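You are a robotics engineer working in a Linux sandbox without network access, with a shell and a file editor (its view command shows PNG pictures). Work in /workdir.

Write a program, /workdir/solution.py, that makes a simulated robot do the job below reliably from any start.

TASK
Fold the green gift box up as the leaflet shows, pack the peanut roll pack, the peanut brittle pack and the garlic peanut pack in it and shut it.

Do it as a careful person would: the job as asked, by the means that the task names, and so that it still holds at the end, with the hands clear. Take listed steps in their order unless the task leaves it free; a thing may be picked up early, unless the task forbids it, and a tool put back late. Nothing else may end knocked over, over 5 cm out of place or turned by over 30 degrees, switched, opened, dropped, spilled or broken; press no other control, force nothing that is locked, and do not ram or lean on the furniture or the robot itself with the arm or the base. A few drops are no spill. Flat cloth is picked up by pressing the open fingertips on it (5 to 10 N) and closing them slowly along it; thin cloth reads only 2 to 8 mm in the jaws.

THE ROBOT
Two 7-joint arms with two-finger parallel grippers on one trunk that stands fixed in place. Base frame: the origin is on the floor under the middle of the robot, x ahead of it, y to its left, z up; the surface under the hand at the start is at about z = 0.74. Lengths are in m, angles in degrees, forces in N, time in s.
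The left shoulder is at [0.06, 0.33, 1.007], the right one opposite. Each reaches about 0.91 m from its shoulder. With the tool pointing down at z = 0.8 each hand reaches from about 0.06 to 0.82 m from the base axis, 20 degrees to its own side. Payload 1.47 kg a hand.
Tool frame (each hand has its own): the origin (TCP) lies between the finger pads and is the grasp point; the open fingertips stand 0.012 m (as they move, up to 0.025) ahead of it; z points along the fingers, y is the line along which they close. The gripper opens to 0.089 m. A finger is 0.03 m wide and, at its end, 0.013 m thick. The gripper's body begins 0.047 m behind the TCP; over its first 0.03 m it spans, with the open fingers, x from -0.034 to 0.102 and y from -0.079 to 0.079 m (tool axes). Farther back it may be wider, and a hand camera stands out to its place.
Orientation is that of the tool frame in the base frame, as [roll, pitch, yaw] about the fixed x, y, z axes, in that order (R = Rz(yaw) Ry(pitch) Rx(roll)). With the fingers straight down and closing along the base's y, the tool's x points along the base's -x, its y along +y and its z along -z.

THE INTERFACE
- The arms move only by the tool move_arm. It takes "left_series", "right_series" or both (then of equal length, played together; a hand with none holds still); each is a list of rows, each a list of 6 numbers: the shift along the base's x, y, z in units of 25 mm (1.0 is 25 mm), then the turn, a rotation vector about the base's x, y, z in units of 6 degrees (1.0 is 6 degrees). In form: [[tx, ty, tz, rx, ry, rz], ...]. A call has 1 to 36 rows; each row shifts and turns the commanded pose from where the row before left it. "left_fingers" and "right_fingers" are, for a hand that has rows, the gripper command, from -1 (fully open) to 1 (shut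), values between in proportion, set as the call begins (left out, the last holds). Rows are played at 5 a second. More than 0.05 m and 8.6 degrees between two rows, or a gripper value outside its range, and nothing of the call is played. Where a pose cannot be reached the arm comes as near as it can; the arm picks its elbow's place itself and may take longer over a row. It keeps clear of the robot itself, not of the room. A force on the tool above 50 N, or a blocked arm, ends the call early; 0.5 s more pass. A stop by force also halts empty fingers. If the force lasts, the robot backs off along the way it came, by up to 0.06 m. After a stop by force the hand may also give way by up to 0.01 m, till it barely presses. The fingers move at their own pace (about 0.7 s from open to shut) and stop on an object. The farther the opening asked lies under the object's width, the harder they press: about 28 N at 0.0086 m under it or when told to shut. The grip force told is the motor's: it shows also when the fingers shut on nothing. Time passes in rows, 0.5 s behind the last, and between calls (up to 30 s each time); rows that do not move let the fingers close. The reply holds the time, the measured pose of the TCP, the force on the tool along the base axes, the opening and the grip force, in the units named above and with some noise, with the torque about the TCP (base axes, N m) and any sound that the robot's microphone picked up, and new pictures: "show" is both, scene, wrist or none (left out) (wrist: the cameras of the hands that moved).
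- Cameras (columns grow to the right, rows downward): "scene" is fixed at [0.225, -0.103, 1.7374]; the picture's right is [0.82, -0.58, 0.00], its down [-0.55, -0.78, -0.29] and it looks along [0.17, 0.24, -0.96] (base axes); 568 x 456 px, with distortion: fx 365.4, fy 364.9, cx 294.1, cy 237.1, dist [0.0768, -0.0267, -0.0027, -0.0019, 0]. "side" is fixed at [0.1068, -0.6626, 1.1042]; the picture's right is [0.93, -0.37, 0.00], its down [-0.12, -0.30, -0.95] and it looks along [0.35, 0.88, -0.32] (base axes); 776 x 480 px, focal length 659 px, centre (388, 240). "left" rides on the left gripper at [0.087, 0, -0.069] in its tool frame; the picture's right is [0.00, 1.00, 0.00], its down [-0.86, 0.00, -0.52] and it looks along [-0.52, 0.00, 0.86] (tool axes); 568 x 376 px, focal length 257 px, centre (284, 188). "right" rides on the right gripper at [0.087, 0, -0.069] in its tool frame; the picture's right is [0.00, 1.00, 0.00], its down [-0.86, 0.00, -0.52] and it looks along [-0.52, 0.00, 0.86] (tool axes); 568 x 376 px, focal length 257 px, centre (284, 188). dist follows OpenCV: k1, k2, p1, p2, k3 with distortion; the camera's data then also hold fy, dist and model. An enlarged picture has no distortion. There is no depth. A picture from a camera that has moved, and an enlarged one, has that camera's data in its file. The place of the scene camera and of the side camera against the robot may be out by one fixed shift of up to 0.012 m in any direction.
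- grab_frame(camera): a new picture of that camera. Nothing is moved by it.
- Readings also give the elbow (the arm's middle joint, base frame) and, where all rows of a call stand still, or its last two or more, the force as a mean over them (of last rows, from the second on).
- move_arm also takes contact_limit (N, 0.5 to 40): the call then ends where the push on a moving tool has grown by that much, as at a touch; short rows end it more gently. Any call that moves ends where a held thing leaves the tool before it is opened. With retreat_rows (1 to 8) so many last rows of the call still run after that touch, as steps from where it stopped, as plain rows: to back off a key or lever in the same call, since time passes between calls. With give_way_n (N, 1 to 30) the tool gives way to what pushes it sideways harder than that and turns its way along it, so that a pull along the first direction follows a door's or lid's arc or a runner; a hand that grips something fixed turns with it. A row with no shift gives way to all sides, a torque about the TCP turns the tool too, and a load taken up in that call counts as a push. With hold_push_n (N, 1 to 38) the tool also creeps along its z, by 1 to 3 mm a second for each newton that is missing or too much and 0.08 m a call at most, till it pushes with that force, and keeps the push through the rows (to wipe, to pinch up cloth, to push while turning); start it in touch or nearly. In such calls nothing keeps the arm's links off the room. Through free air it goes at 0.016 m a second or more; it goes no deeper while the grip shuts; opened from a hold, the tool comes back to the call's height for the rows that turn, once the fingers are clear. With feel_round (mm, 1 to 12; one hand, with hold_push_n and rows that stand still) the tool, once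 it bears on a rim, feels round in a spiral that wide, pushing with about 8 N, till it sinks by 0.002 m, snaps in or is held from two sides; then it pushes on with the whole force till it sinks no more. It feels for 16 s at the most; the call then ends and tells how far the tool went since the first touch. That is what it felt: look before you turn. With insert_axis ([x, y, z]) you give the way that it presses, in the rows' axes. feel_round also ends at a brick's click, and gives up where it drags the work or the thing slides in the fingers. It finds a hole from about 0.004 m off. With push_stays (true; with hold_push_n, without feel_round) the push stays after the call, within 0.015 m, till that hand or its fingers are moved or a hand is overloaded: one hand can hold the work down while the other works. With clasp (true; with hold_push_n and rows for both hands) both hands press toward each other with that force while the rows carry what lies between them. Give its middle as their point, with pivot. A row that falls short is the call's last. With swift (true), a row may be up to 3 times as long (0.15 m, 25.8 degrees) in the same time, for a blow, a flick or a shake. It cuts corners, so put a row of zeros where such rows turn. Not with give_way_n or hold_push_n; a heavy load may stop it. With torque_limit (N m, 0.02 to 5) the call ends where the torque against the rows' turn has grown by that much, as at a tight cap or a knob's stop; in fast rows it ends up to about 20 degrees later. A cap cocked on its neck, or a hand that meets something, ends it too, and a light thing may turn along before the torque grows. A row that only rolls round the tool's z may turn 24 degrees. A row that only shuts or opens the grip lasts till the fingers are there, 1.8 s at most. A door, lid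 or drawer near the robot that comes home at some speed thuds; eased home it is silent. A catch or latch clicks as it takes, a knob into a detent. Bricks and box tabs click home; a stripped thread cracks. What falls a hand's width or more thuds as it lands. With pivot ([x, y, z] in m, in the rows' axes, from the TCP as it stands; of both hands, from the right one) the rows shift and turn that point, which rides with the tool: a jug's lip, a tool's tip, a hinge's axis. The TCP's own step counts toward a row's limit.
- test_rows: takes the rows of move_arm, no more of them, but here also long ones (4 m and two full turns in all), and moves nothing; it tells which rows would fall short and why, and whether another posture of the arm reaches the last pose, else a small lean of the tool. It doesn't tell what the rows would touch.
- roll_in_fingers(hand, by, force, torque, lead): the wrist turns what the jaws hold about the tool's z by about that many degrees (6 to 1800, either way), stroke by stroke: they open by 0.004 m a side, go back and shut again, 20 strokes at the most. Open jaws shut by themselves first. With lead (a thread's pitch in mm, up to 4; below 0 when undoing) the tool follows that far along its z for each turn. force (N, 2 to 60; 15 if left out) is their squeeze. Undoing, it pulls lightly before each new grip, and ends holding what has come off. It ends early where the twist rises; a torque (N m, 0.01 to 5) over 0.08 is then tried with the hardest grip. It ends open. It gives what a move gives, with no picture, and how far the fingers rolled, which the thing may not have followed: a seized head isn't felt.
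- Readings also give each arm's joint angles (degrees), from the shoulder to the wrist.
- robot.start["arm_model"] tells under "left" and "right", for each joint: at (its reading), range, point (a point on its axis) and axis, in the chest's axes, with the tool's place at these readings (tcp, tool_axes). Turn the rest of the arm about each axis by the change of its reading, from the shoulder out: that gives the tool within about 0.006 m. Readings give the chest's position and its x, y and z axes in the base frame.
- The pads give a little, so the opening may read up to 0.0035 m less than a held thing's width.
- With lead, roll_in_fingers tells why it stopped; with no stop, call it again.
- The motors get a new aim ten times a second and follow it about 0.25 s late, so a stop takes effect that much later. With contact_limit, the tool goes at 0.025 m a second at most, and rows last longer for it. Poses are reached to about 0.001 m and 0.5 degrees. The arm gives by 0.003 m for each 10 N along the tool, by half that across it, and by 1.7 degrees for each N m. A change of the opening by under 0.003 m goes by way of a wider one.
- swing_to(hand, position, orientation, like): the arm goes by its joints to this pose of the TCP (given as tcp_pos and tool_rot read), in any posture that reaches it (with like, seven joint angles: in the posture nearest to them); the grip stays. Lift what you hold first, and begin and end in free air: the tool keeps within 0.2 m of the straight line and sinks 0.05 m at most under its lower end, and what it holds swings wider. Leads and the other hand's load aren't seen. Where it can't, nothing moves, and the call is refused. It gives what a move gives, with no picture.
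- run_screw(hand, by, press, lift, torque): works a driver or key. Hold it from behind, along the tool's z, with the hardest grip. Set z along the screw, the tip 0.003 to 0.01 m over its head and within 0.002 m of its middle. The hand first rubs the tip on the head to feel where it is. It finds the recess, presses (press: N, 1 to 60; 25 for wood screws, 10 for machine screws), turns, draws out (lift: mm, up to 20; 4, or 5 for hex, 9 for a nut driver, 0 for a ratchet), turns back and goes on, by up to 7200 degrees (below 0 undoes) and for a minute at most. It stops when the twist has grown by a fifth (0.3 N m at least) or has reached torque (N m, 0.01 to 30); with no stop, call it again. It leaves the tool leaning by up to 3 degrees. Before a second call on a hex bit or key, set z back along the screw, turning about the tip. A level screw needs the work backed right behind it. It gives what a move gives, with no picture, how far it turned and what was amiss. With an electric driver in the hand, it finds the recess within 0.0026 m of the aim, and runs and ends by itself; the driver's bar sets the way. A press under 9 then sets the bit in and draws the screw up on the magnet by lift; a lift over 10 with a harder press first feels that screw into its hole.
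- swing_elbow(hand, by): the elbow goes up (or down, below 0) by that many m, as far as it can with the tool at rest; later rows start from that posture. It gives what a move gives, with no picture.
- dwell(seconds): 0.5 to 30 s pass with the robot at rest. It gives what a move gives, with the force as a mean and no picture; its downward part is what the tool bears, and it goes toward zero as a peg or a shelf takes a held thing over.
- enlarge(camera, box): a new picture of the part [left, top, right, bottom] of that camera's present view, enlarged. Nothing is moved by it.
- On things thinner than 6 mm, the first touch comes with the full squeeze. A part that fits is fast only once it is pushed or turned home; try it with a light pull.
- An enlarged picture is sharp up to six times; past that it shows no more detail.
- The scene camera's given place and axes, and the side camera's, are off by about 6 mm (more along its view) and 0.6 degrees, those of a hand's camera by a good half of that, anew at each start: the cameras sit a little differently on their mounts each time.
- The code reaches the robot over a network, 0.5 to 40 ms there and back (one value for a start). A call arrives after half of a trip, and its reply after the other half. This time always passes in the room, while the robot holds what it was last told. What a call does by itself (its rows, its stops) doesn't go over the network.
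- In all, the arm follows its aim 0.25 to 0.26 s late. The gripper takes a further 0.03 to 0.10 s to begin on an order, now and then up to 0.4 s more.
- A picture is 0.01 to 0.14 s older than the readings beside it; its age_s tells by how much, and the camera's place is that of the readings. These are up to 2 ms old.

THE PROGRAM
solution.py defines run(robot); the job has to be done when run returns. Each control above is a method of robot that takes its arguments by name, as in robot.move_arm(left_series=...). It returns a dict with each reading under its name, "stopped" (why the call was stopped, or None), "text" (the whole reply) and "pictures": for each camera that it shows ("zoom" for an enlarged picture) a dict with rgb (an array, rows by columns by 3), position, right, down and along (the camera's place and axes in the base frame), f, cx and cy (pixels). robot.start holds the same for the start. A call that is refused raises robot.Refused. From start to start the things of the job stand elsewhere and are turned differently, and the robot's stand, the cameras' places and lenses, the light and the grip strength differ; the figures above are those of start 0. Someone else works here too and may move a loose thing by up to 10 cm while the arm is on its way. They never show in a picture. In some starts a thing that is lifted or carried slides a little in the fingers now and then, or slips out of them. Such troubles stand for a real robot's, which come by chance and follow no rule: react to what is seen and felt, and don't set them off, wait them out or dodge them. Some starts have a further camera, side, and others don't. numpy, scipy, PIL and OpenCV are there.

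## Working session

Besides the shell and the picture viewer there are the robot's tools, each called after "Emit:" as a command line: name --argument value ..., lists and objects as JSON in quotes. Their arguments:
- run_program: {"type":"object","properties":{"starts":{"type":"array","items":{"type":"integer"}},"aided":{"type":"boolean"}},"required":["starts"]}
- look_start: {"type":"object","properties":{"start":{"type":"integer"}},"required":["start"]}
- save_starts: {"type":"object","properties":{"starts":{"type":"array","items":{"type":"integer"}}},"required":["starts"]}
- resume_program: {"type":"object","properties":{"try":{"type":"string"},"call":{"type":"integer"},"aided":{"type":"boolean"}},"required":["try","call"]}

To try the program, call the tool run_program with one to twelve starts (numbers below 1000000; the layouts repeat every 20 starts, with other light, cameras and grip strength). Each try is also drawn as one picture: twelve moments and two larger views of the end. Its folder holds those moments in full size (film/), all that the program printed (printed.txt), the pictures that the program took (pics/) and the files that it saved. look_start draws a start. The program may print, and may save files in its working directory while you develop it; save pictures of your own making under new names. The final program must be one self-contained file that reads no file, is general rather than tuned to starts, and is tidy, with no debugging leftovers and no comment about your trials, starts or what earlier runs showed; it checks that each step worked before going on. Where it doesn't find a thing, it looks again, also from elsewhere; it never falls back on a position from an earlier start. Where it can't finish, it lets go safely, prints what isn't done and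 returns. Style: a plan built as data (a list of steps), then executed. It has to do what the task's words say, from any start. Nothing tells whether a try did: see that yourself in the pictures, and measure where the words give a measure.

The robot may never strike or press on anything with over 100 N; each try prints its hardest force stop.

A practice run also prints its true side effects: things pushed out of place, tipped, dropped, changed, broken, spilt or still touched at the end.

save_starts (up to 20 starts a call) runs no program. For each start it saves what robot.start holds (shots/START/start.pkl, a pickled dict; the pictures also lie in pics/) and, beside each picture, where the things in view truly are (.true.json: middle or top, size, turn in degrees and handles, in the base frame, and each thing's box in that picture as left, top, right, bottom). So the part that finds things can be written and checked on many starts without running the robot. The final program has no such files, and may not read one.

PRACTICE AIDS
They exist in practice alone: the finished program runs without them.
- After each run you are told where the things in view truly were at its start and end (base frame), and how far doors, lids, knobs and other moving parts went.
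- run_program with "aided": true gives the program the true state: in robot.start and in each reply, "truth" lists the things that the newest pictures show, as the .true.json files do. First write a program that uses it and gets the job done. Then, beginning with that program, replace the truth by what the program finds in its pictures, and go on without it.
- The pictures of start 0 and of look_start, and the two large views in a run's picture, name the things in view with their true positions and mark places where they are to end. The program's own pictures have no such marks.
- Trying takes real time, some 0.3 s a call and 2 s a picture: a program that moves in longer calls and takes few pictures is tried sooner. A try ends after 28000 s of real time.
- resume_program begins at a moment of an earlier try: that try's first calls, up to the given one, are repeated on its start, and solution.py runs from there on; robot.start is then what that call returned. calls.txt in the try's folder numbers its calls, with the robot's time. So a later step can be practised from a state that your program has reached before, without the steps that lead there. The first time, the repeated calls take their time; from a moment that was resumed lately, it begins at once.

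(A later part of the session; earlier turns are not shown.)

View /workdir/v/scenes0.png

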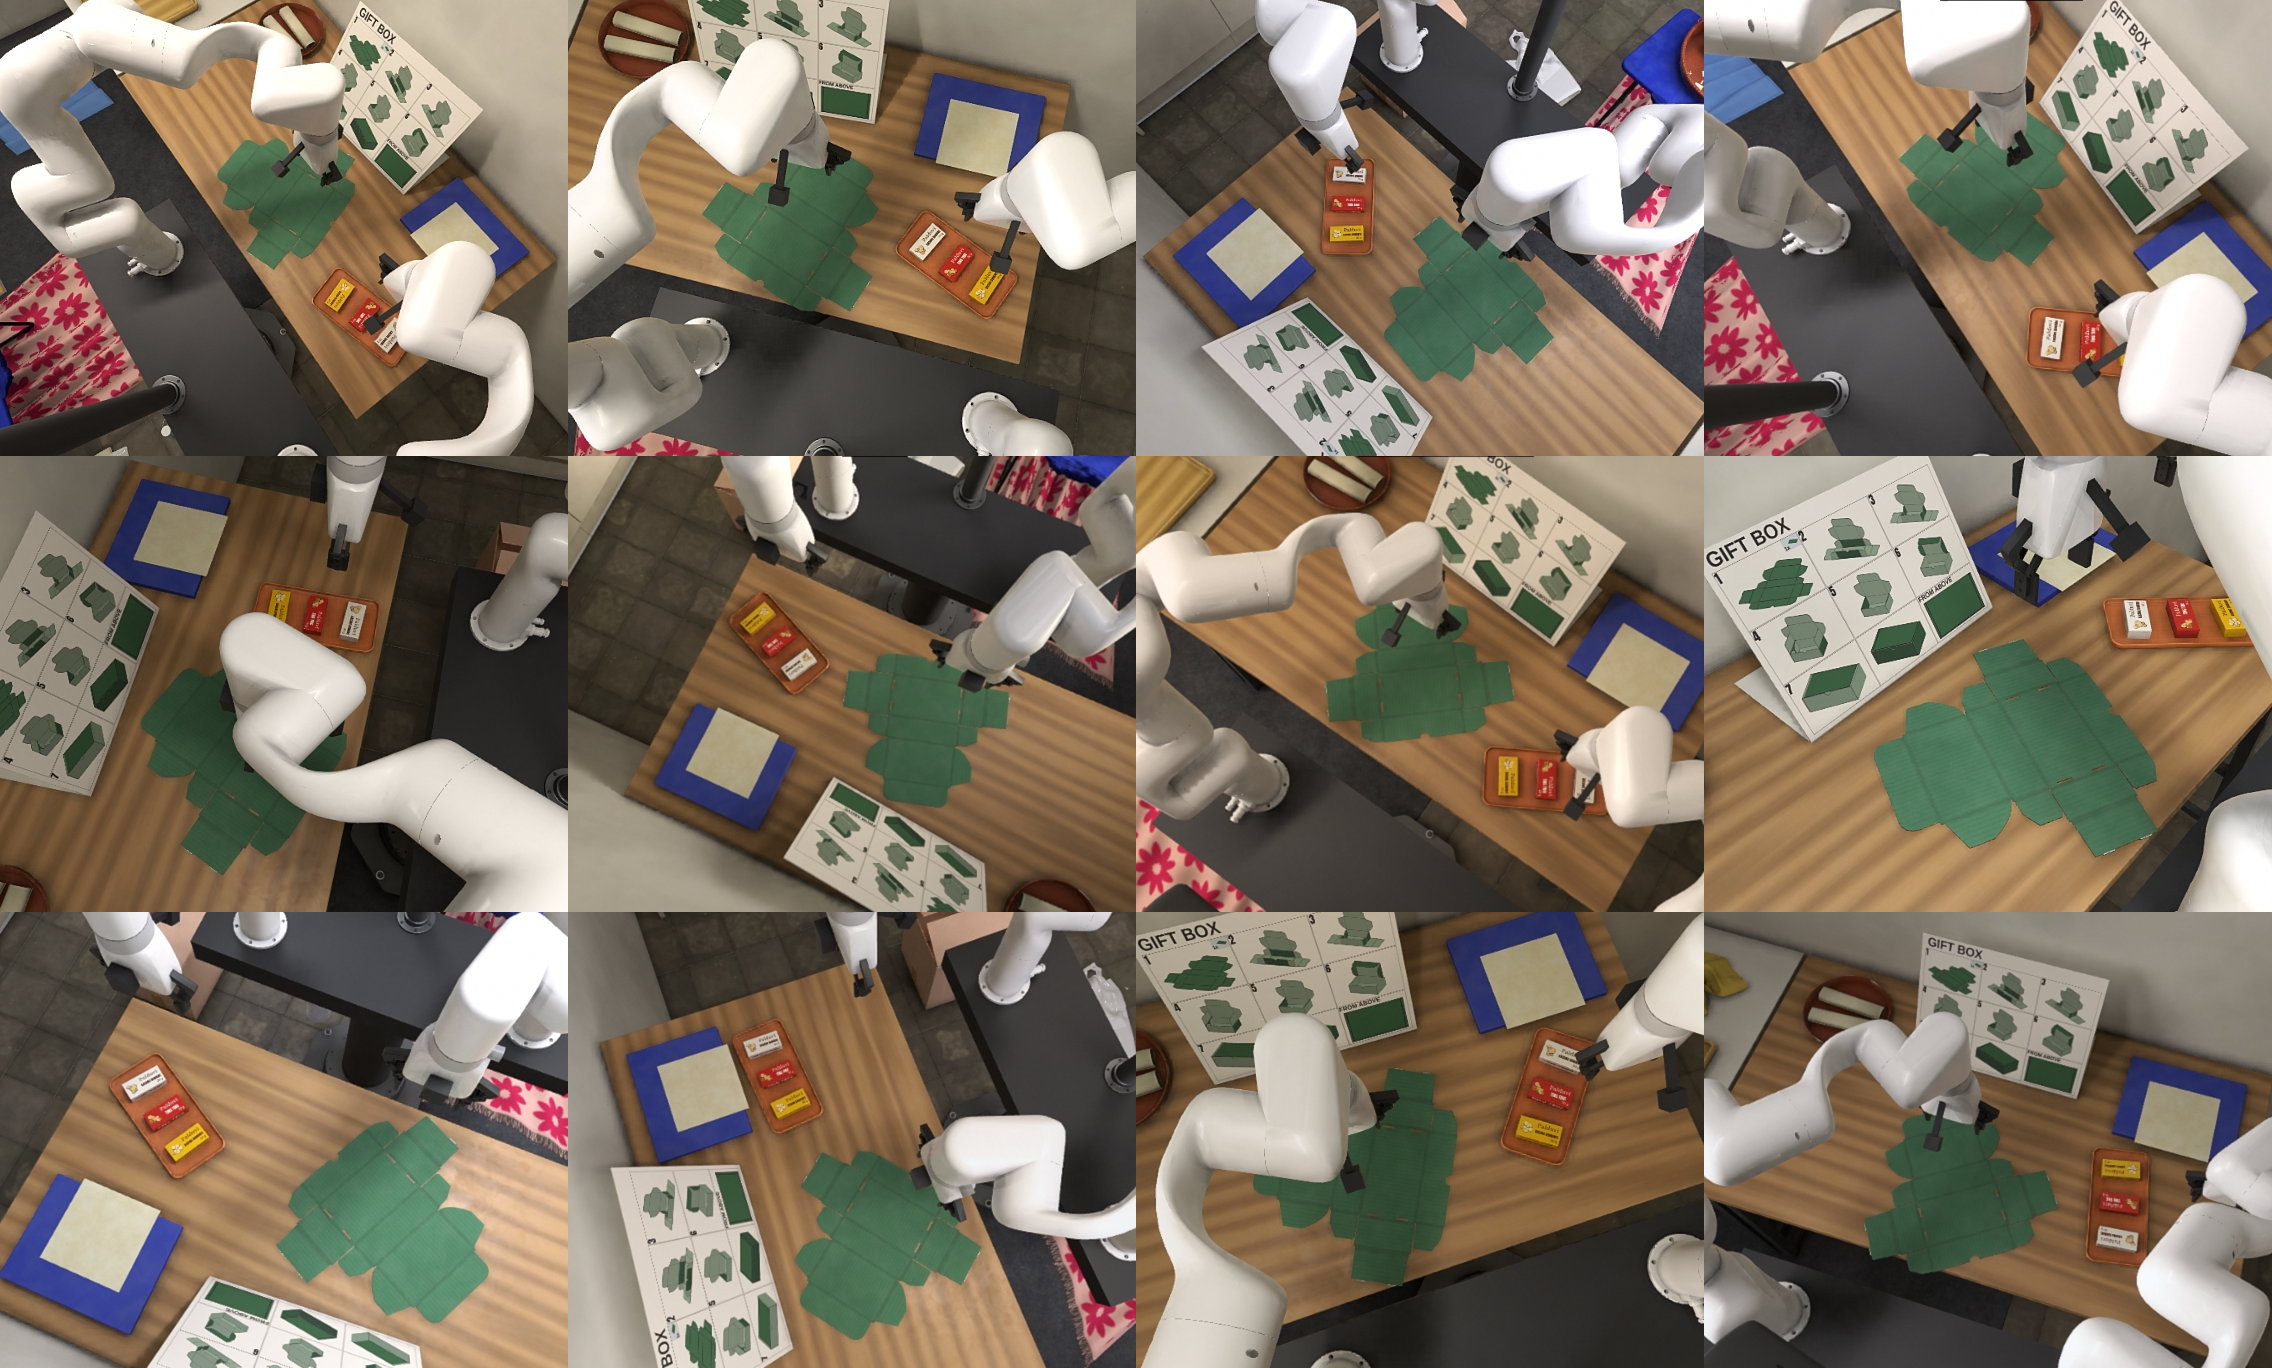

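View /workdir/v/scenes1.png

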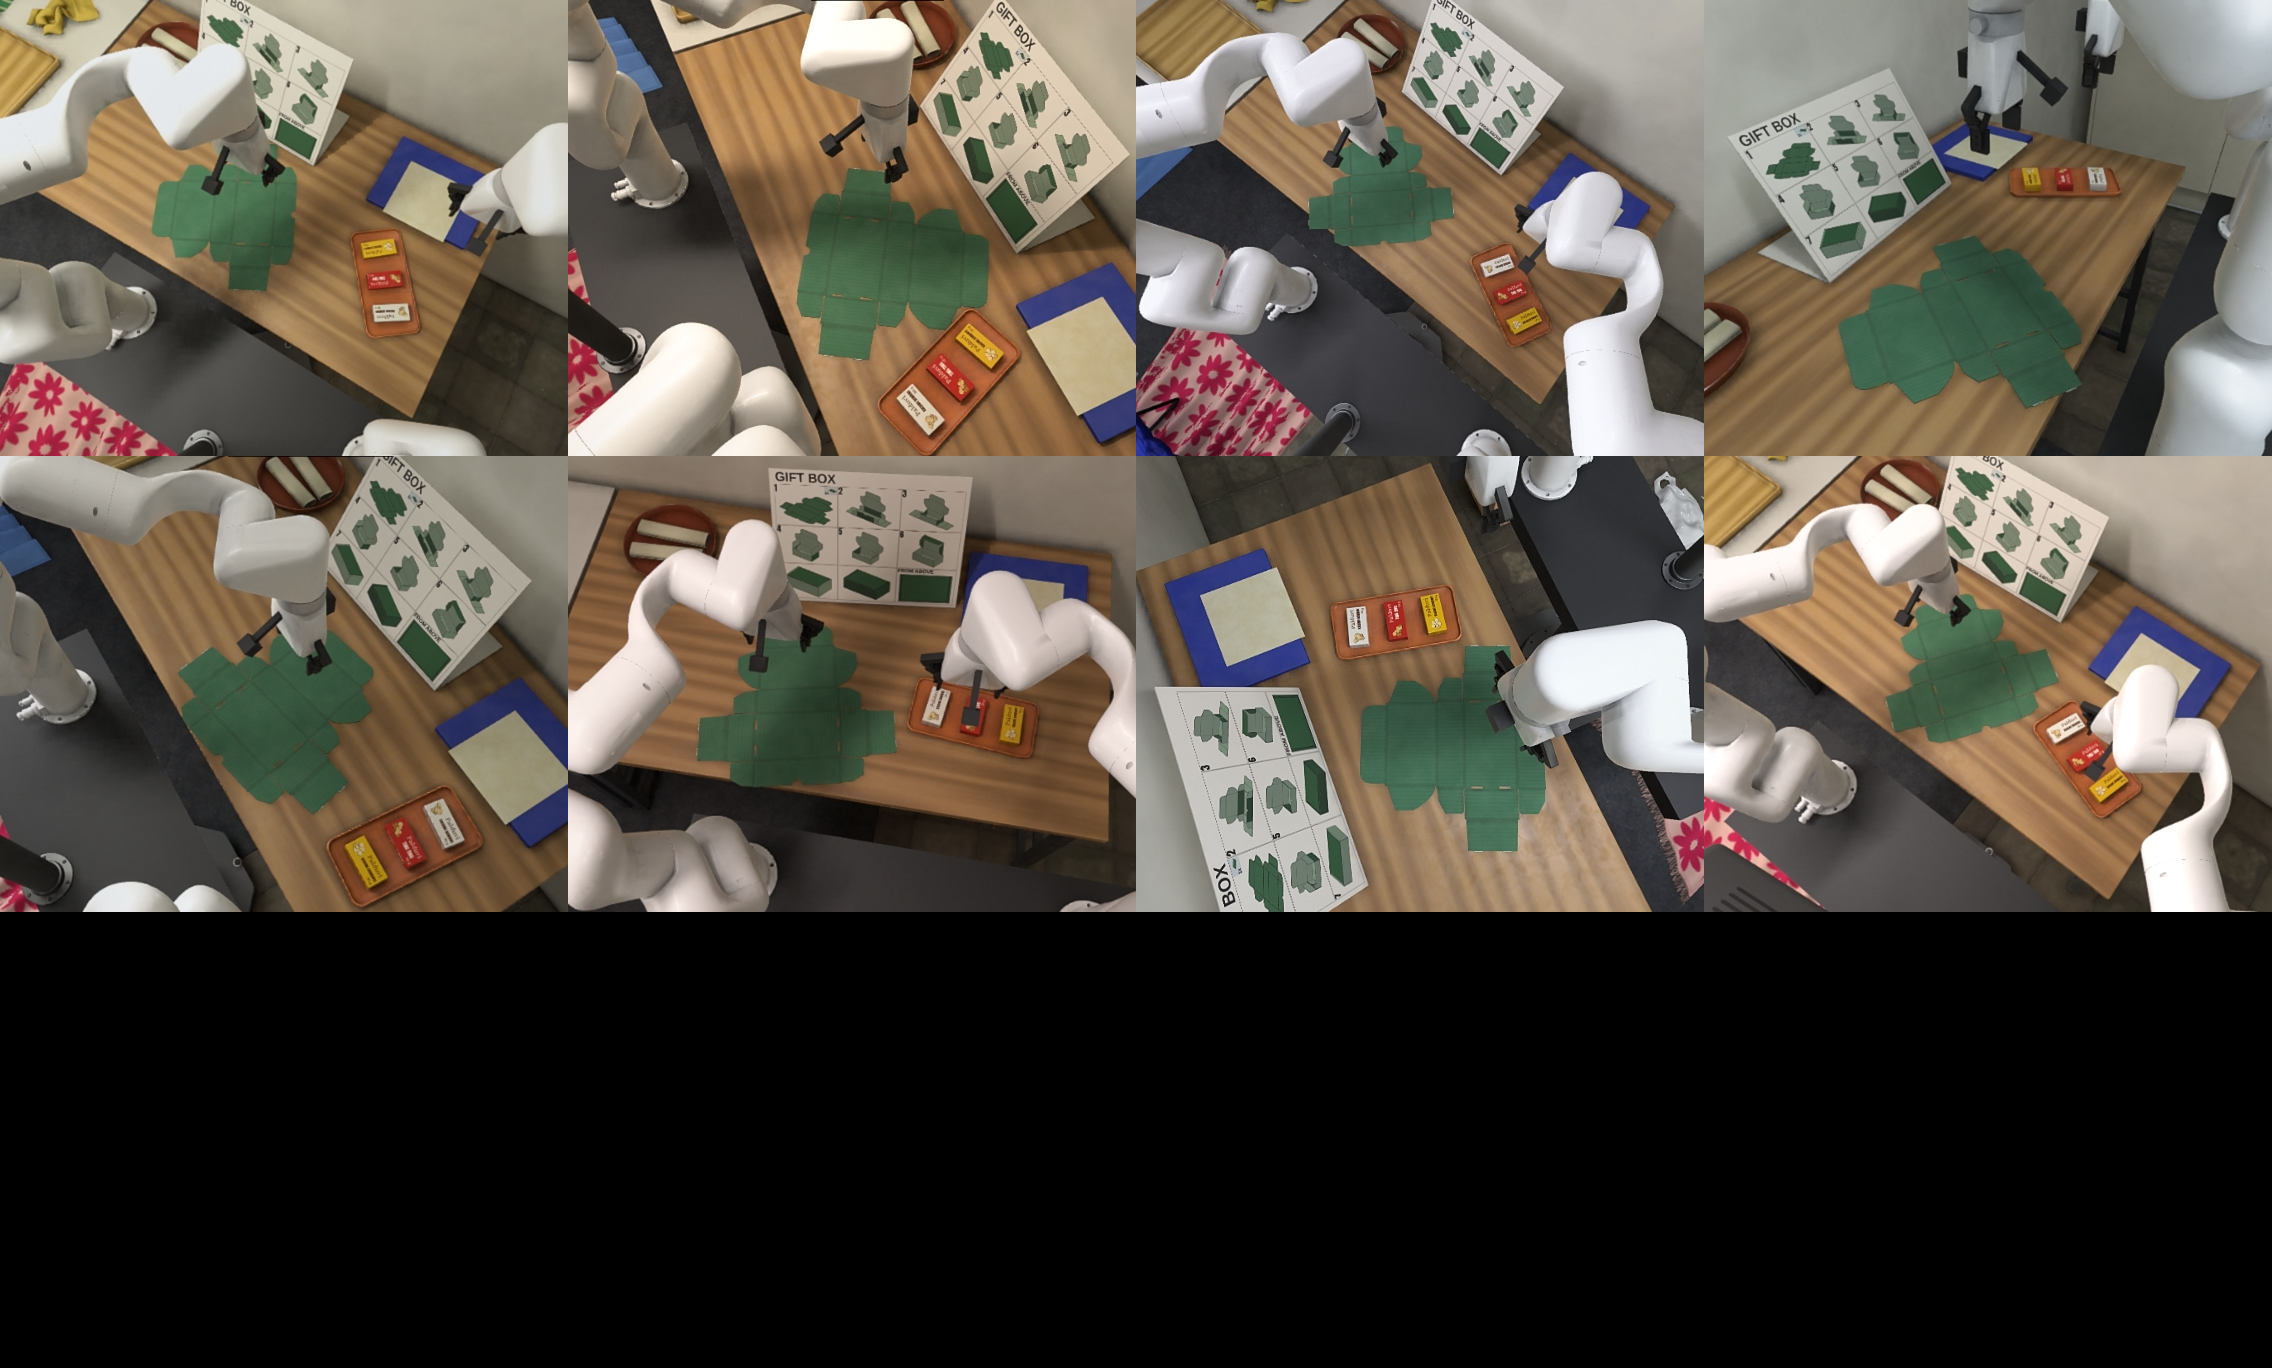

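```bash
cd /workdir; cat > solution.py <<'E'
import numpy as np, json
from PIL import Image
def save(r,name,cam='zoom'):
    p=r['pictures'][cam]
    Image.fromarray(p['rgb']).save(name+'.png')
    json.dump({k:(v.tolist() if hasattr(v,'tolist') else v) for k,v in p.items() if k!='rgb'},open(name+'.json','w'))
def run(robot):
    print([m for m in dir(robot) if not m.startswith('_')])
    print(json.dumps(robot.start.get('truth')))
    r=robot.enlarge(camera='scene',box=[0,30,300,290]); save(r,'leaf')
    print(r['text'])
    for i,b in enumerate([[10,70,130,160],[100,50,200,130],[170,20,260,100],[50,140,150,220],[130,100,220,180],[190,65,280,145],[80,190,180,270],[150,145,240,225],[205,105,295,190]]):
        r=robot.enlarge(camera='scene',box=b); save(r,'leaf%d'%i)
    r=robot.enlarge(camera='scene',box=[160,170,470,410]); save(r,'blank')
E
```

```text
(no output)
```

Emit:
run_program --starts '[7]' --aided true

```text
start 7: the program ran to its end; ended at 3 s after 11 calls; force stops 0; side effects: none; picture: runs/002_start7/film.png
truly, at the start (base frame, m): green gift box middle [0.406, 0.18, 0.741], turned -23.0 degrees; peanut roll pack middle [0.347, -0.233, 0.754], turned -42.0 degrees; green gift box inside top [0.407, 0.183, 0.742], turned -23.0 degrees; peanut brittle pack middle [0.405, -0.175, 0.754], turned -45.0 degrees; garlic peanut pack middle [0.462, -0.116, 0.754], turned -48.0 degrees; snack tray middle [0.405, -0.175, 0.746], turned -44.0 degrees; green gift box back wall middle [0.437, 0.255, 0.741], turned to -0.0 degrees (shut 90.0, open 0.0); large pastry sheet middle [0.694, -0.17, 0.756]; green gift box front wall middle [0.374, 0.104, 0.741], turned to 0.0 degrees (shut 90.0, open 0.0); green gift box right outer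 wall middle [0.518, 0.133, 0.741], turned to -0.0 degrees (shut 90.0, open 0.0); green gift box right back ear middle [0.542, 0.21, 0.741], turned to 0.0 degrees (shut 90.0, open 0.0); green gift box left outer wall middle [0.293, 0.226, 0.741], turned to -0.0 degrees (shut 90.0, open 0.0); green gift box left back ear middle [0.331, 0.298, 0.741], turned to 0.0 degrees (shut 90.0, open 0.0); green gift box lid middle [0.468, 0.33, 0.741], turned to -0.0 degrees (shut 90.0, open 0.0); green gift box right wall top middle [0.547, 0.121, 0.741], turned to 0.0 degrees (shut 90.0, open 0.0); green gift box right front ear middle [0.48, 0.062, 0.741], turned to -0.0 degrees (shut 90.0, open 0.0)
truly, at the end (base frame, m): green gift box middle [0.406, 0.18, 0.741], turned -23.0 degrees; peanut roll pack middle [0.347, -0.233, 0.754], turned -42.0 degrees; green gift box inside top [0.407, 0.183, 0.742], turned -23.0 degrees; peanut brittle pack middle [0.405, -0.175, 0.754], turned -45.0 degrees; garlic peanut pack middle [0.462, -0.116, 0.754], turned -48.0 degrees; snack tray middle [0.405, -0.175, 0.746], turned -44.0 degrees; green gift box back wall middle [0.437, 0.255, 0.741], turned to -0.0 degrees (shut 90.0, open 0.0); large pastry sheet middle [0.694, -0.17, 0.756]; green gift box front wall middle [0.374, 0.104, 0.741], turned to 0.0 degrees (shut 90.0, open 0.0); green gift box right outer wall middle [0.518, 0.133, 0.741], turned to -0.0 degrees (shut 90.0, open 0.0); green gift box left outer wall middle [0.293, 0.226, 0.741], turned to -0.0 degrees (shut 90.0, open 0.0); green gift box right back ear middle [0.542, 0.21, 0.741], turned to 0.0 degrees (shut 90.0, open 0.0); green gift box left back ear middle [0.331, 0.298, 0.741], turned to 0.0 degrees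 (shut 90.0, open 0.0); green gift box lid middle [0.468, 0.33, 0.741], turned to -0.0 degrees (shut 90.0, open 0.0); green gift box right wall top middle [0.547, 0.121, 0.741], turned to 0.0 degrees (shut 90.0, open 0.0); green gift box right front ear middle [0.48, 0.062, 0.741], turned to -0.0 degrees (shut 90.0, open 0.0)
truly, parts that move: green gift box back wall turns from 90 (shut) to 0 (open) degrees: -0 at the start, -0 to -0 on the way, -0 at the end; green gift box front wall turns from 90 (shut) to 0 (open) degrees: 0 at the start, 0 to 0 on the way, 0 at the end; green gift box right outer wall turns from 90 (shut) to 0 (open) degrees: -0 at the start, -0 to -0 on the way, -0 at the end; green gift box right back ear turns from 90 (shut) to 0 (open) degrees: 0 at the start, 0 to 0 on the way, 0 at the end; green gift box left outer wall turns from 90 (shut) to 0 (open) degrees: -0 at the start, -0 to -0 on the way, -0 at the end; green gift box left back ear turns from 90 (shut) to 0 (open) degrees: 0 at the start, 0 to 0 on the way, 0 at the end; green gift box lid turns from 90 (shut) to 0 (open) degrees: -0 at the start, -0 to -0 on the way, -0 at the end; green gift box right wall top turns from 90 (shut) to 0 (open) degrees: 0 at the start, 0 to 0 on the way, 0 at the end
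{"name": "peanut brittle pack", "centre": [0.405, -0.175, 0.754], "size": [0.084, 0.04, 0.02], "yaw": -45.0, "tilt": 0, "foot_top_z": [0.744, 0.764]}, {"name": "garlic peanut pack", "centre": [0.462, -0.116, 0.754], "size": [0.084, 0.04, 0.02], "yaw": -48.0, "tilt": 0, "foot_top_z": [0.744, 0.764]}, {"name": "snack tray", "centre": [0.405, -0.175, 0.746], "size": [0.13, 0.27, 0.012], "yaw": -44.0, "tilt": 0, "foot_top_z": [0.74, 0.752]}, {"name": "green gift box back wall", "centre": [0.437, 0.255, 0.741], "moves": "turns", "axis": [0.92, -0.38, 0.0], "pivot": [0.426, 0.229, 0.741], "now": -0.0, "shut_open": [90.0, 0.0]}, {"name": "large pastry sheet", "centre": [0.694, -0.17, 0.756], "corners": [[0.779, -0.255, 0.756], [0.779, -0.085, 0.756], [0.609, -0.085, 0.756], [0.609, -0.255, 0.756]], "top_z": 0.756}, {"name": "green gift box front wall", "centre": [0.374, 0.104, 0.741], "moves": "turns", "axis": [-0.92, 0.38, 0.0], "pivot": [0.385, 0.13, 0.741], "now": 0.0, "shut_open": [90.0, 0.0]}, {"name": "green gift box right outer wall", "centre": [0.518, 0.133, 0.741], "moves": "turns", "axis": [-0.38, -0.92, 0.0], "pivot": [0.492, 0.144, 0.741], "now": -0.0, "shut_open": [90.0, 0.0]}, {"name": "green gift box right back ear", "centre": [0.542, 0.21, 0.741], "handles": [[0.557, 0.199, 0.741]], "moves": "turns", "axis": [-0.38, -0.92, 0.0], "pivot": [0.521, 0.221, 0.741], "now": 0.0, "shut_open": [90.0, 0.0]}, {"name": "green gift box left outer wall", "centre": [0.293, 0.226, 0.741], "moves": "turns", "axis": [0.38, 0.92, 0.0], "pivot": [0.319, 0.215, 0.741], "now": -0.0, "shut_open": [90.0, 0.0]}, {"name": "green gift box left back ear", "centre": [0.331, 0.298, 0.741], "handles": [[0.313, 0.301, 0.741]], "moves": "turns", "axis": [0.38, 0.92, 0.0], "pivot": [0.353, 0.291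, 0.741], "now": 0.0, "shut_open": [90.0, 0.0]}, {"name": "green gift box lid", "centre": [0.468, 0.33, 0.741], "moves": "turns", "axis": [0.92, -0.38, 0.0], "pivot": [0.448, 0.282, 0.741], "now": -0.0, "shut_open": [90.0, 0.0]}, {"name": "green gift box right wall top", "centre": [0.547, 0.121, 0.741], "moves": "turns", "axis": [-0.38, -0.92, 0.0], "pivot": [0.544, 0.122, 0.741], "now": 0.0, "shut_open": [90.0, 0.0]}, {"name": "green gift box right front ear", "centre": [0.48, 0.062, 0.741], "handles": [[0.499, 0.058, 0.741]], "moves": "turns", "axis": [-0.38, -0.92, 0.0], "pivot": [0.458, 0.069, 0.741], "now": -0.0, "shut_open": [90.0, 0.0]}]
1.76 times; it has an f, cx and cy of its own
```

```bash
cd /workdir; ls runs/002_start7 runs/002_start7/*/; head -c 600 runs/002_start7/printed.txt; cat runs/002_start7/calls.txt; python3 - <<'E'
from PIL import Image
ims=[Image.open(f'runs/002_start7/leaf{i}.png') for i in range(9)]
print([i.size for i in ims])
W=Image.new('RGB',(570*3,460*3))
for i,im in enumerate(ims): W.paste(im,((i%3)*570,(i//3)*460))
W.save('v/leaf.png')
E
```

```text
runs/002_start7:
blank.json
blank.png
calls.txt
film
film.png
leaf.json
leaf.png
leaf0.json
leaf0.png
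leaf1.json
leaf1.png
leaf2.json
leaf2.png
leaf3.json
leaf3.png
leaf4.json
leaf4.png
leaf5.json
leaf5.png
leaf6.json
leaf6.png
leaf7.json
leaf7.png
leaf8.json
leaf8.png
pics
printed.txt
solution.py

runs/002_start7/film/:
00_0s.png
01_0s.png
02_0s.png
03_0s.png
04_0s.png
05_0s.png
06_3s.png
07_3s.png
08_3s.png
09_3s.png
10_3s.png
11_3s.png

runs/002_start7/pics/:
000_left.json
000_left.png
000_right.json
000_right.png
000_scene.json
000_scene.png
000_side.json
000_side.png
001_zoom.json
001_zoom.png
002_zoom.json
002_zoom.png
003_zoom.json
003_zoom.png
004_zoom.json
004_zoom.png
005_zoom.json
005_zoom.png
006_zoom.json
006_zoom.png
007_zoom.json
007_zoom.png
008_zoom.json
008_zoom.png
009_zoom.json
009_zoom.png
010_zoom.json
010_zoom.png
011_zoom.json
011_zoom.png
['Refused', 'start']
[{"name": "green gift box", "centre": [0.406, 0.18, 0.741], "size": [0.186, 0.107, 0.002], "yaw": -23.0, "tilt": 0, "foot_top_z": [0.74, 0.742]}, {"name": "peanut roll pack", "centre": [0.347, -0.233, 0.754], "size": [0.084, 0.04, 0.02], "yaw": -42.0, "tilt": 0, "foot_top_z": [0.744, 0.764]}, {"name": "green gift box inside", "top": [0.407, 0.183, 0.742], "size": [0.147, 0.081], "yaw": -23.0}, {"name": "peanut brittle pack", "centre": [0.405, -0.175, 0.754], "size": [0.084, 0.04, 0.02], "yaw": -45.0, "tilt": 0, "foot_top_z": [0.744, 0.764]}, {"name": "garlic peanut pack", 1 0.1 s enlarge
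2 0.4 s enlarge
3 0.6 s enlarge
4 0.9 s enlarge
5 1.1 s enlarge
6 1.4 s enlarge
7 1.6 s enlarge
8 1.9 s enlarge
9 2.1 s enlarge
10 2.4 s enlarge
11 2.6 s enlarge
[(568, 453), (568, 453), (568, 453), (568, 453), (568, 453), (568, 453), (568, 453), (568, 453), (568, 453)]
```

View /workdir/v/leaf.png

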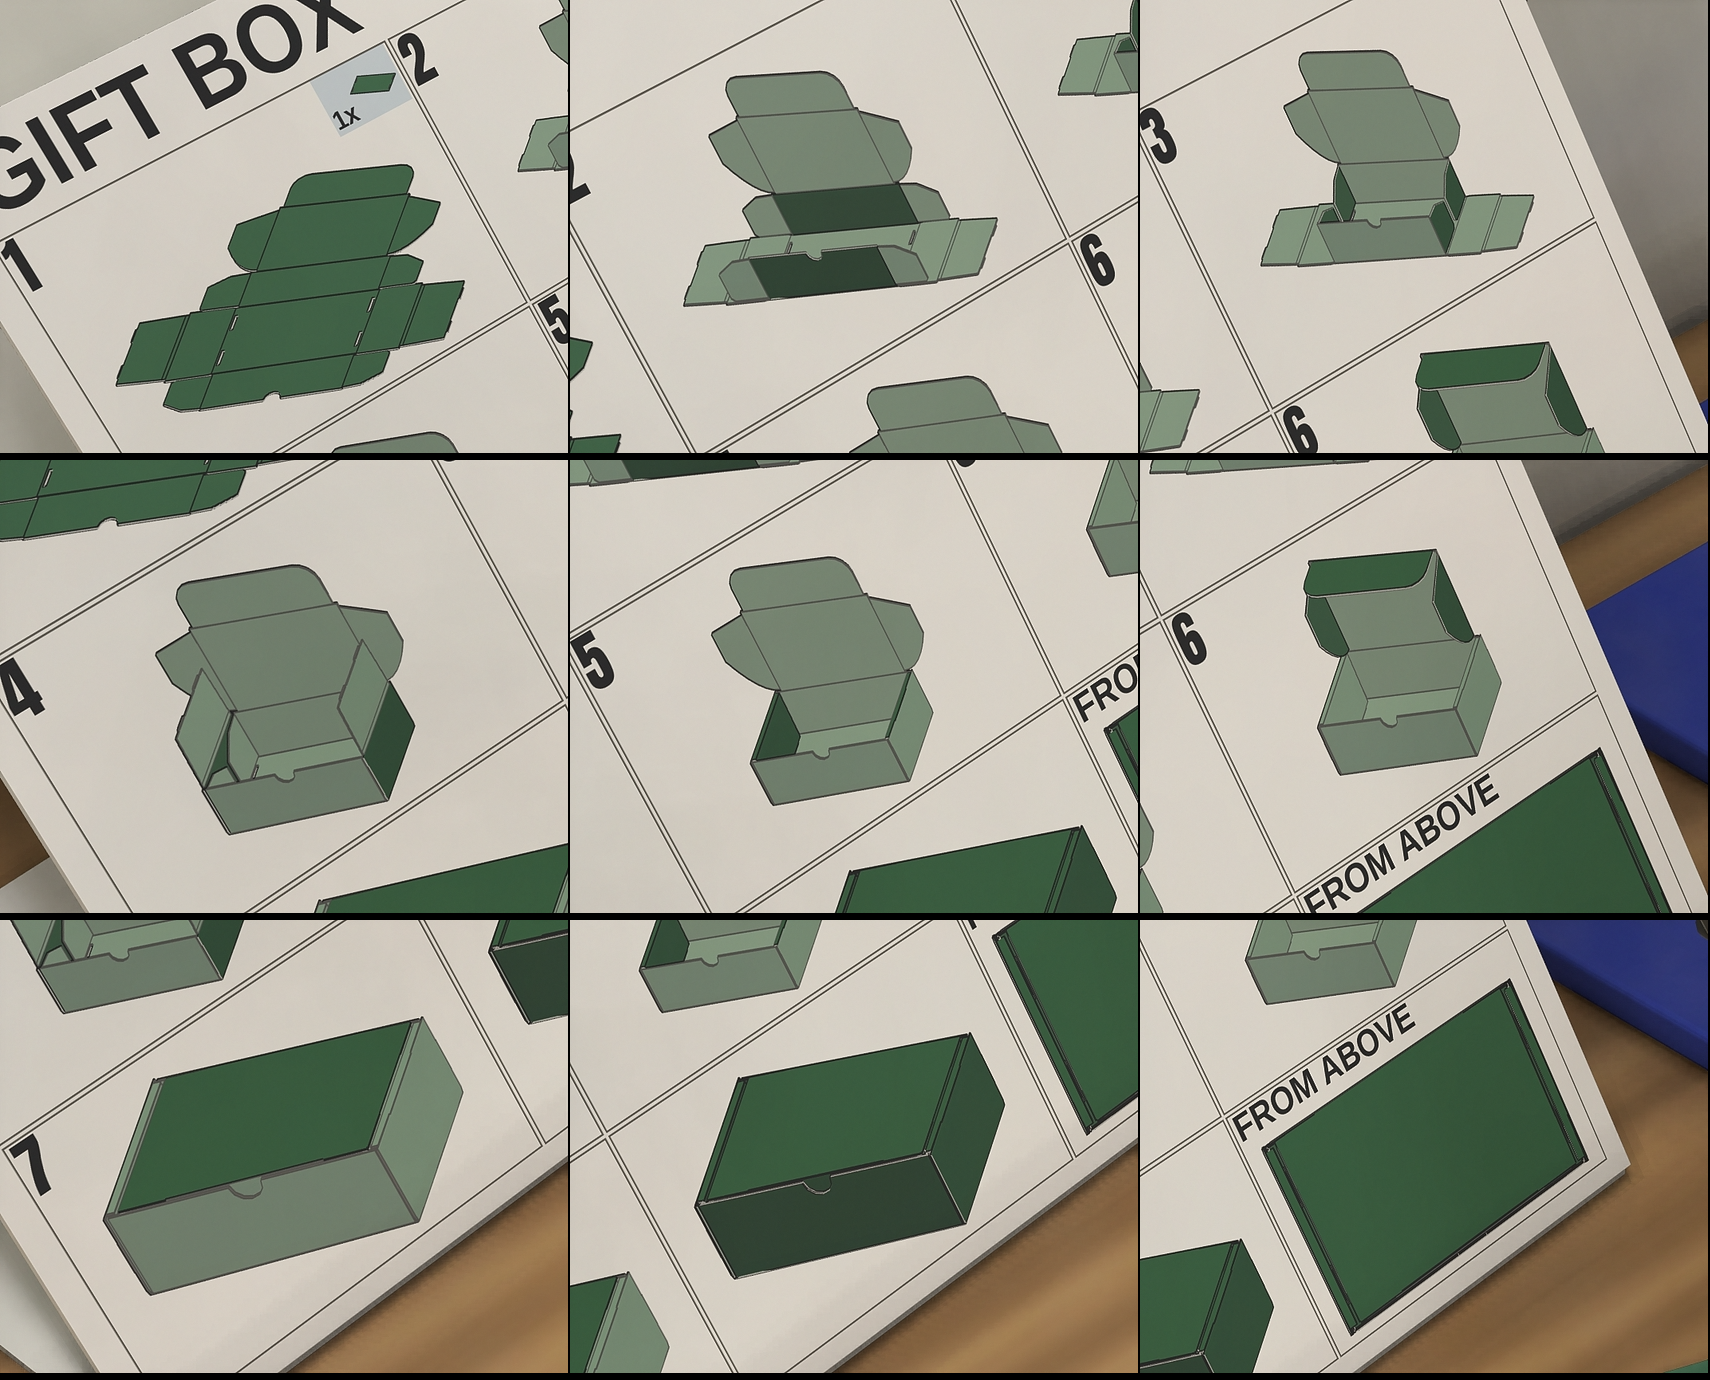

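View /workdir/runs/002_start7/blank.png

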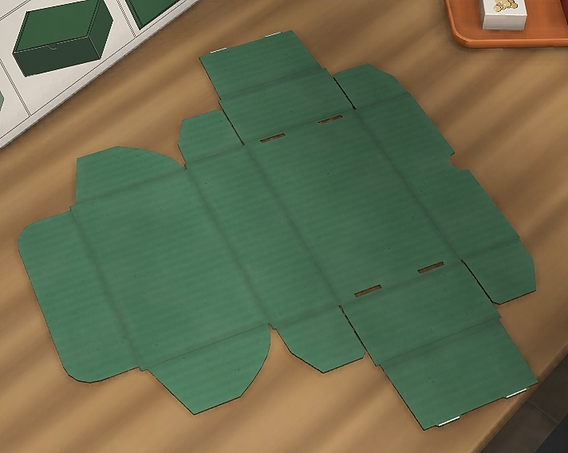

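View /workdir/runs/002_start7/film.png

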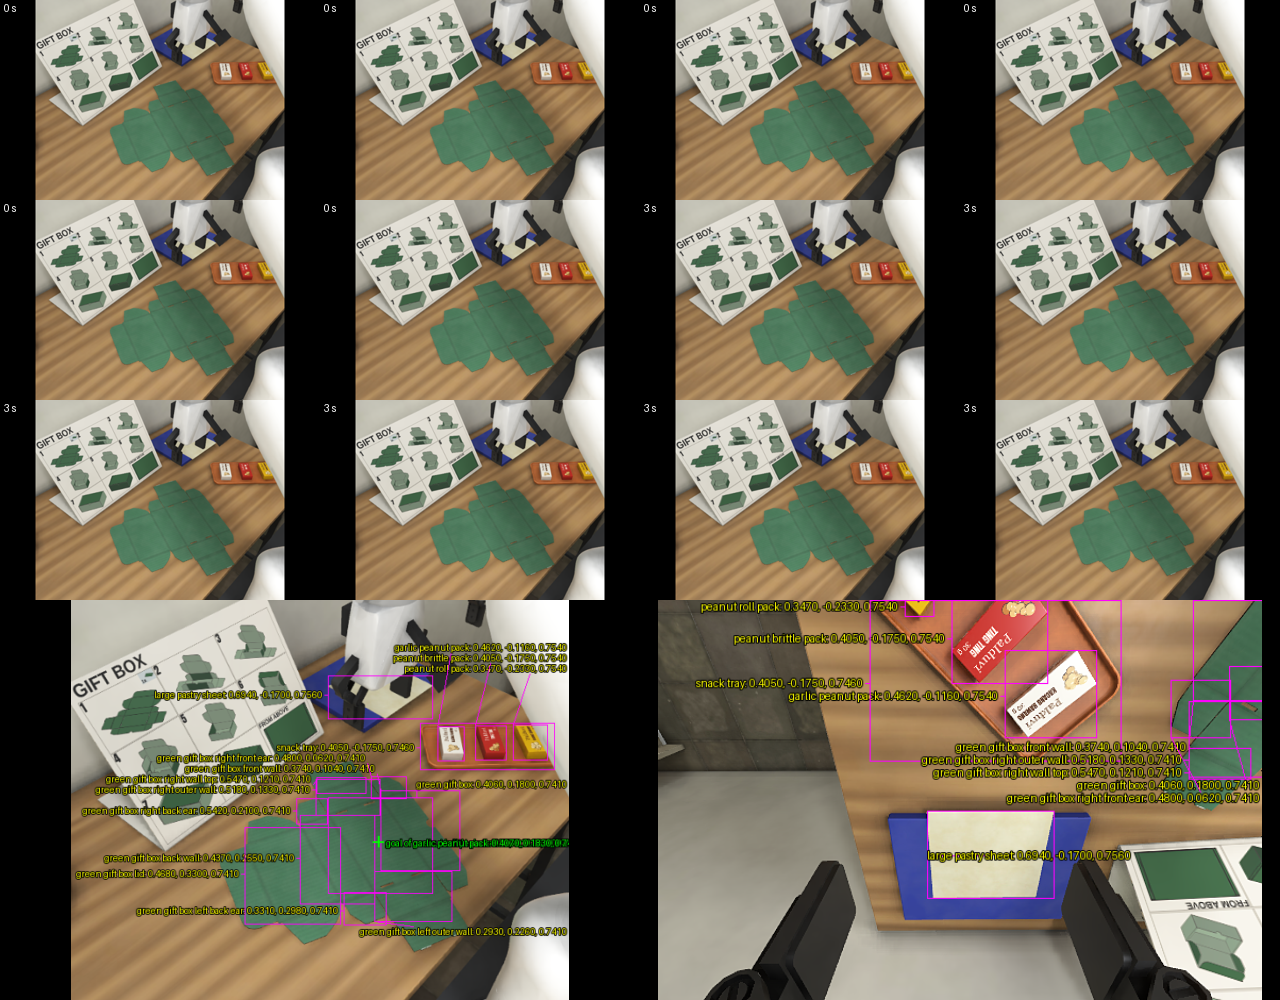

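```bash
cd /workdir; python3 - <<'E'
import pickle, json, numpy as np, collections
acc=collections.defaultdict(list)
others=collections.defaultdict(list)
for s in range(20):
    T={}
    for c in ['scene','left','right','side']:
        for t in json.load(open(f'shots/{s}/pics/000_{c}.true.json'))['things']: T[t['name']]=t
    b=T['green gift box']; c=np.array(b['centre'])
    # refine yaw from the parts
    a=np.radians(b['yaw'])
    R=np.array([[np.cos(a),-np.sin(a),0],[np.sin(a),np.cos(a),0],[0,0,1]])
    for n,t in T.items():
        if 'pivot' in t:
            acc[n].append(np.r_[R.T@(np.array(t['centre'])-c),R.T@(np.array(t['pivot'])-c),R.T@np.array(t['axis']),t['now'],t['shut_open'], R.T@(np.array(t['handles'][0])-c) if 'handles' in t else [0,0,0]])
        elif 'gift' not in n and 'pack' not in n: others[n].append((s,t))
np.set_printoptions(precision=4,suppress=True,linewidth=200)
for n,v in sorted(acc.items()):
    v=np.array(v);m=v.mean(0); print(n[15:].ljust(18),len(v),'c',m[:3],'p',m[3:6],'ax',m[6:9].round(1),m[9:12],m[12:], 'maxnow',abs(v[:,9]).max())
for n,v in others.items(): print(n,len(v),v[0])
for s in range(20):
    d=pickle.load(open(f'shots/{s}/start.pkl','rb'))
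    print(s,[ (c,d['pictures'][c]['position'].round(2).tolist(),d['pictures'][c]['f']) for c in ['scene','side']], d['pictures']['left']['f'])
E
```

```text
back wall          20 c [-0.0002  0.082   0.    ] p [-0.0001  0.0533  0.    ] ax [1. 0. 0.] [ 0. 90.  0.] [0. 0. 0.] maxnow 0.0
front wall         18 c [ 0.     -0.0818  0.    ] p [ 0.0001 -0.0536  0.    ] ax [-1. -0.  0.] [ 0. 90.  0.] [0. 0. 0.] maxnow 0.0
left back ear      18 c [-0.1144  0.0801  0.    ] p [-0.0911  0.0821  0.    ] ax [-0.  1.  0.] [ 0. 90.  0.] [-0.1325  0.0762  0.    ] maxnow 0.0
left front ear     9 c [-0.1142 -0.0807  0.    ] p [-0.0908 -0.0827  0.    ] ax [-0.  1.  0.] [ 0. 90.  0.] [-0.1323 -0.0768  0.    ] maxnow 0.0
left inner wall    5 c [-0.1836  0.      0.    ] p [-0.1551 -0.0001  0.    ] ax [0. 1. 0.] [ 0. 90.  0.] [-0.2036  0.0001  0.    ] maxnow 0.0
left lid wing      10 c [-0.1063  0.1641  0.    ] p [-0.0849  0.1618  0.    ] ax [0. 1. 0.] [ 0. 90.  0.] [-0.126   0.1752  0.    ] maxnow 0.0
left outer wall    17 c [-0.122  -0.0003  0.    ] p [-0.0934 -0.0004  0.    ] ax [-0.  1.  0.] [ 0. 90.  0.] [0. 0. 0.] maxnow 0.0
left wall top      8 c [-0.1527 -0.0006  0.    ] p [-0.1503 -0.0005  0.    ] ax [-0.  1.  0.] [ 0. 90.  0.] [0. 0. 0.] maxnow 0.0
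lid                15 c [-0.0001  0.1629  0.    ] p [-0.0001  0.1104  0.    ] ax [1. 0. 0.] [-0.0067 90.      0.    ] [0. 0. 0.] maxnow 0.1
right back ear     18 c [0.1142 0.0804 0.    ] p [0.0908 0.0825 0.    ] ax [ 0. -1.  0.] [ 0. 90.  0.] [0.1323 0.0766 0.    ] maxnow 0.0
right front ear    11 c [ 0.1145 -0.0803  0.    ] p [ 0.0911 -0.0824  0.    ] ax [ 0. -1.  0.] [ 0. 90.  0.] [ 0.1326 -0.0763  0.    ] maxnow 0.0
right inner wall   4 c [0.1834 0.0005 0.    ] p [0.1551 0.0004 0.    ] ax [ 0. -1.  0.] [ 0. 90.  0.] [0.2033 0.0003 0.    ] maxnow 0.0
right lid wing     11 c [0.1061 0.1642 0.    ] p [0.0849 0.1621 0.    ] ax [ 0. -1.  0.] [ 0. 90.  0.] [0.1259 0.1753 0.    ] maxnow 0.0
right outer wall   18 c [0.1219 0.0002 0.    ] p [0.0933 0.0001 0.    ] ax [ 0. -1.  0.] [ 0. 90.  0.] [0. 0. 0.] maxnow 0.0
right wall top     14 c [0.1527 0.0003 0.    ] p [0.1503 0.0002 0.    ] ax [ 0. -1.  0.] [ 0. 90.  0.] [0. 0. 0.] maxnow 0.0
tuck flap          5 c [-0.0003  0.2407  0.    ] p [-0.0004  0.215   0.    ] ax [1. 0. 0.] [ 0. 90.  0.] [-0.0002  0.2579  0.    ] maxnow 0.0
snack tray 15 (0, {'name': 'snack tray', 'centre': [0.417, -0.134, 0.746], 'size': [0.13, 0.27, 0.012], 'yaw': -164.0, 'tilt': 0, 'foot_top_z': [0.74, 0.752], 'box': [367, 317, 632, 470]})
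large pastry sheet 3 (2, {'name': 'large pastry sheet', 'centre': [0.744, -0.17, 0.756], 'corners': [[0.829, -0.255, 0.756], [0.829, -0.085, 0.756], [0.659, -0.085, 0.756], [0.659, -0.255, 0.756]], 'top_z': 0.756, 'box': [350, 190, 463, 220]})
blue pastry board 1 (12, {'name': 'blue pastry board', 'centre': [0.73, -0.17, 0.748], 'size': [0.28, 0.22, 0.016], 'yaw': -90.0, 'tilt': 0, 'foot_top_z': [0.74, 0.756], 'box': [249, 176, 362, 229]})
0 [('scene', [0.22, -0.1, 1.74], 365.4), ('side', [0.11, -0.66, 1.1], 659.4)] 257.4
1 [('scene', [0.18, -0.02, 1.8], 453.2), ('side', [0.07, 1.19, 1.41], 659.4)] 257.4
2 [('scene', [0.58, 0.29, 1.75], 394.9), ('side', [-0.05, 0.84, 1.11], 637.0)] 257.4
3 [('scene', [0.19, -0.17, 1.72], 434.3), ('side', [0.19, 1.18, 1.25], 659.4)] 257.4
4 [('scene', [0.36, 0.32, 1.72], 508.5), ('side', [0.28, -0.78, 1.25], 659.4)] 257.4
5 [('scene', [0.67, 0.01, 1.82], 418.6), ('side', [0.1, -0.85, 1.06], 659.4)] 257.4
6 [('scene', [0.11, -0.11, 2.07], 604.3), ('side', [0.08, 1.14, 1.32], 659.4)] 257.4
7 [('scene', [0.04, 0.69, 1.48], 623.8), ('side', [0.17, -0.7, 1.26], 597.9)] 257.4
8 [('scene', [0.82, 0.08, 1.81], 520.7), ('side', [0.19, -0.83, 1.16], 659.4)] 257.4
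9 [('scene', [0.63, 0.14, 1.77], 444.5), ('side', [0.32, 0.74, 1.26], 514.8)] 257.4
10 [('scene', [0.21, 0.11, 1.75], 524.2), ('side', [-0.04, 1.13, 1.21], 659.4)] 257.4
11 [('scene', [-0.02, -0.17, 2.07], 623.8), ('side', [0.35, 0.73, 1.25], 576.5)] 257.4
12 [('scene', [0.15, -0.1, 1.78], 409.6), ('side', [0.34, 1.0, 1.14], 614.2)] 257.4
13 [('scene', [0.19, -0.47, 1.85], 588.5), ('side', [-0.05, 0.92, 1.42], 659.4)] 257.4
14 [('scene', [0.2, -0.02, 1.76], 364.4), ('side', [-0.01, 1.24, 1.32], 659.4)] 257.4
15 [('scene', [0.09, 0.69, 1.37], 483.2), ('side', [-0.08, 1.43, 1.53], 659.4)] 257.4
16 [('scene', [0.18, -0.4, 1.87], 601.3), ('side', [0.03, 1.05, 1.3], 659.4)] 257.4
17 [('scene', [-0.05, 0.07, 2.02], 623.8), ('side', [0.18, -0.59, 1.24], 656.6)] 257.4
18 [('scene', [0.59, 0.2, 1.7], 465.6), ('side', [0.42, 0.82, 1.24], 557.2)] 257.4
19 [('scene', [0.07, -0.13, 2.06], 565.3), ('side', [-0.08, 0.79, 1.21], 640.8)] 257.4
```

```bash
cd /workdir; python3 - <<'E'
import pickle
from PIL import Image
W=Image.new('RGB',(582*4,360*5))
for s in range(20):
    d=pickle.load(open(f'shots/{s}/start.pkl','rb'))
    W.paste(Image.fromarray(d['pictures']['side']['rgb']).resize((582,360)),((s%4)*582,(s//4)*360))
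W.resize((1862,1440)).save('v/sides.png')
E
```

```text
(no output)
```

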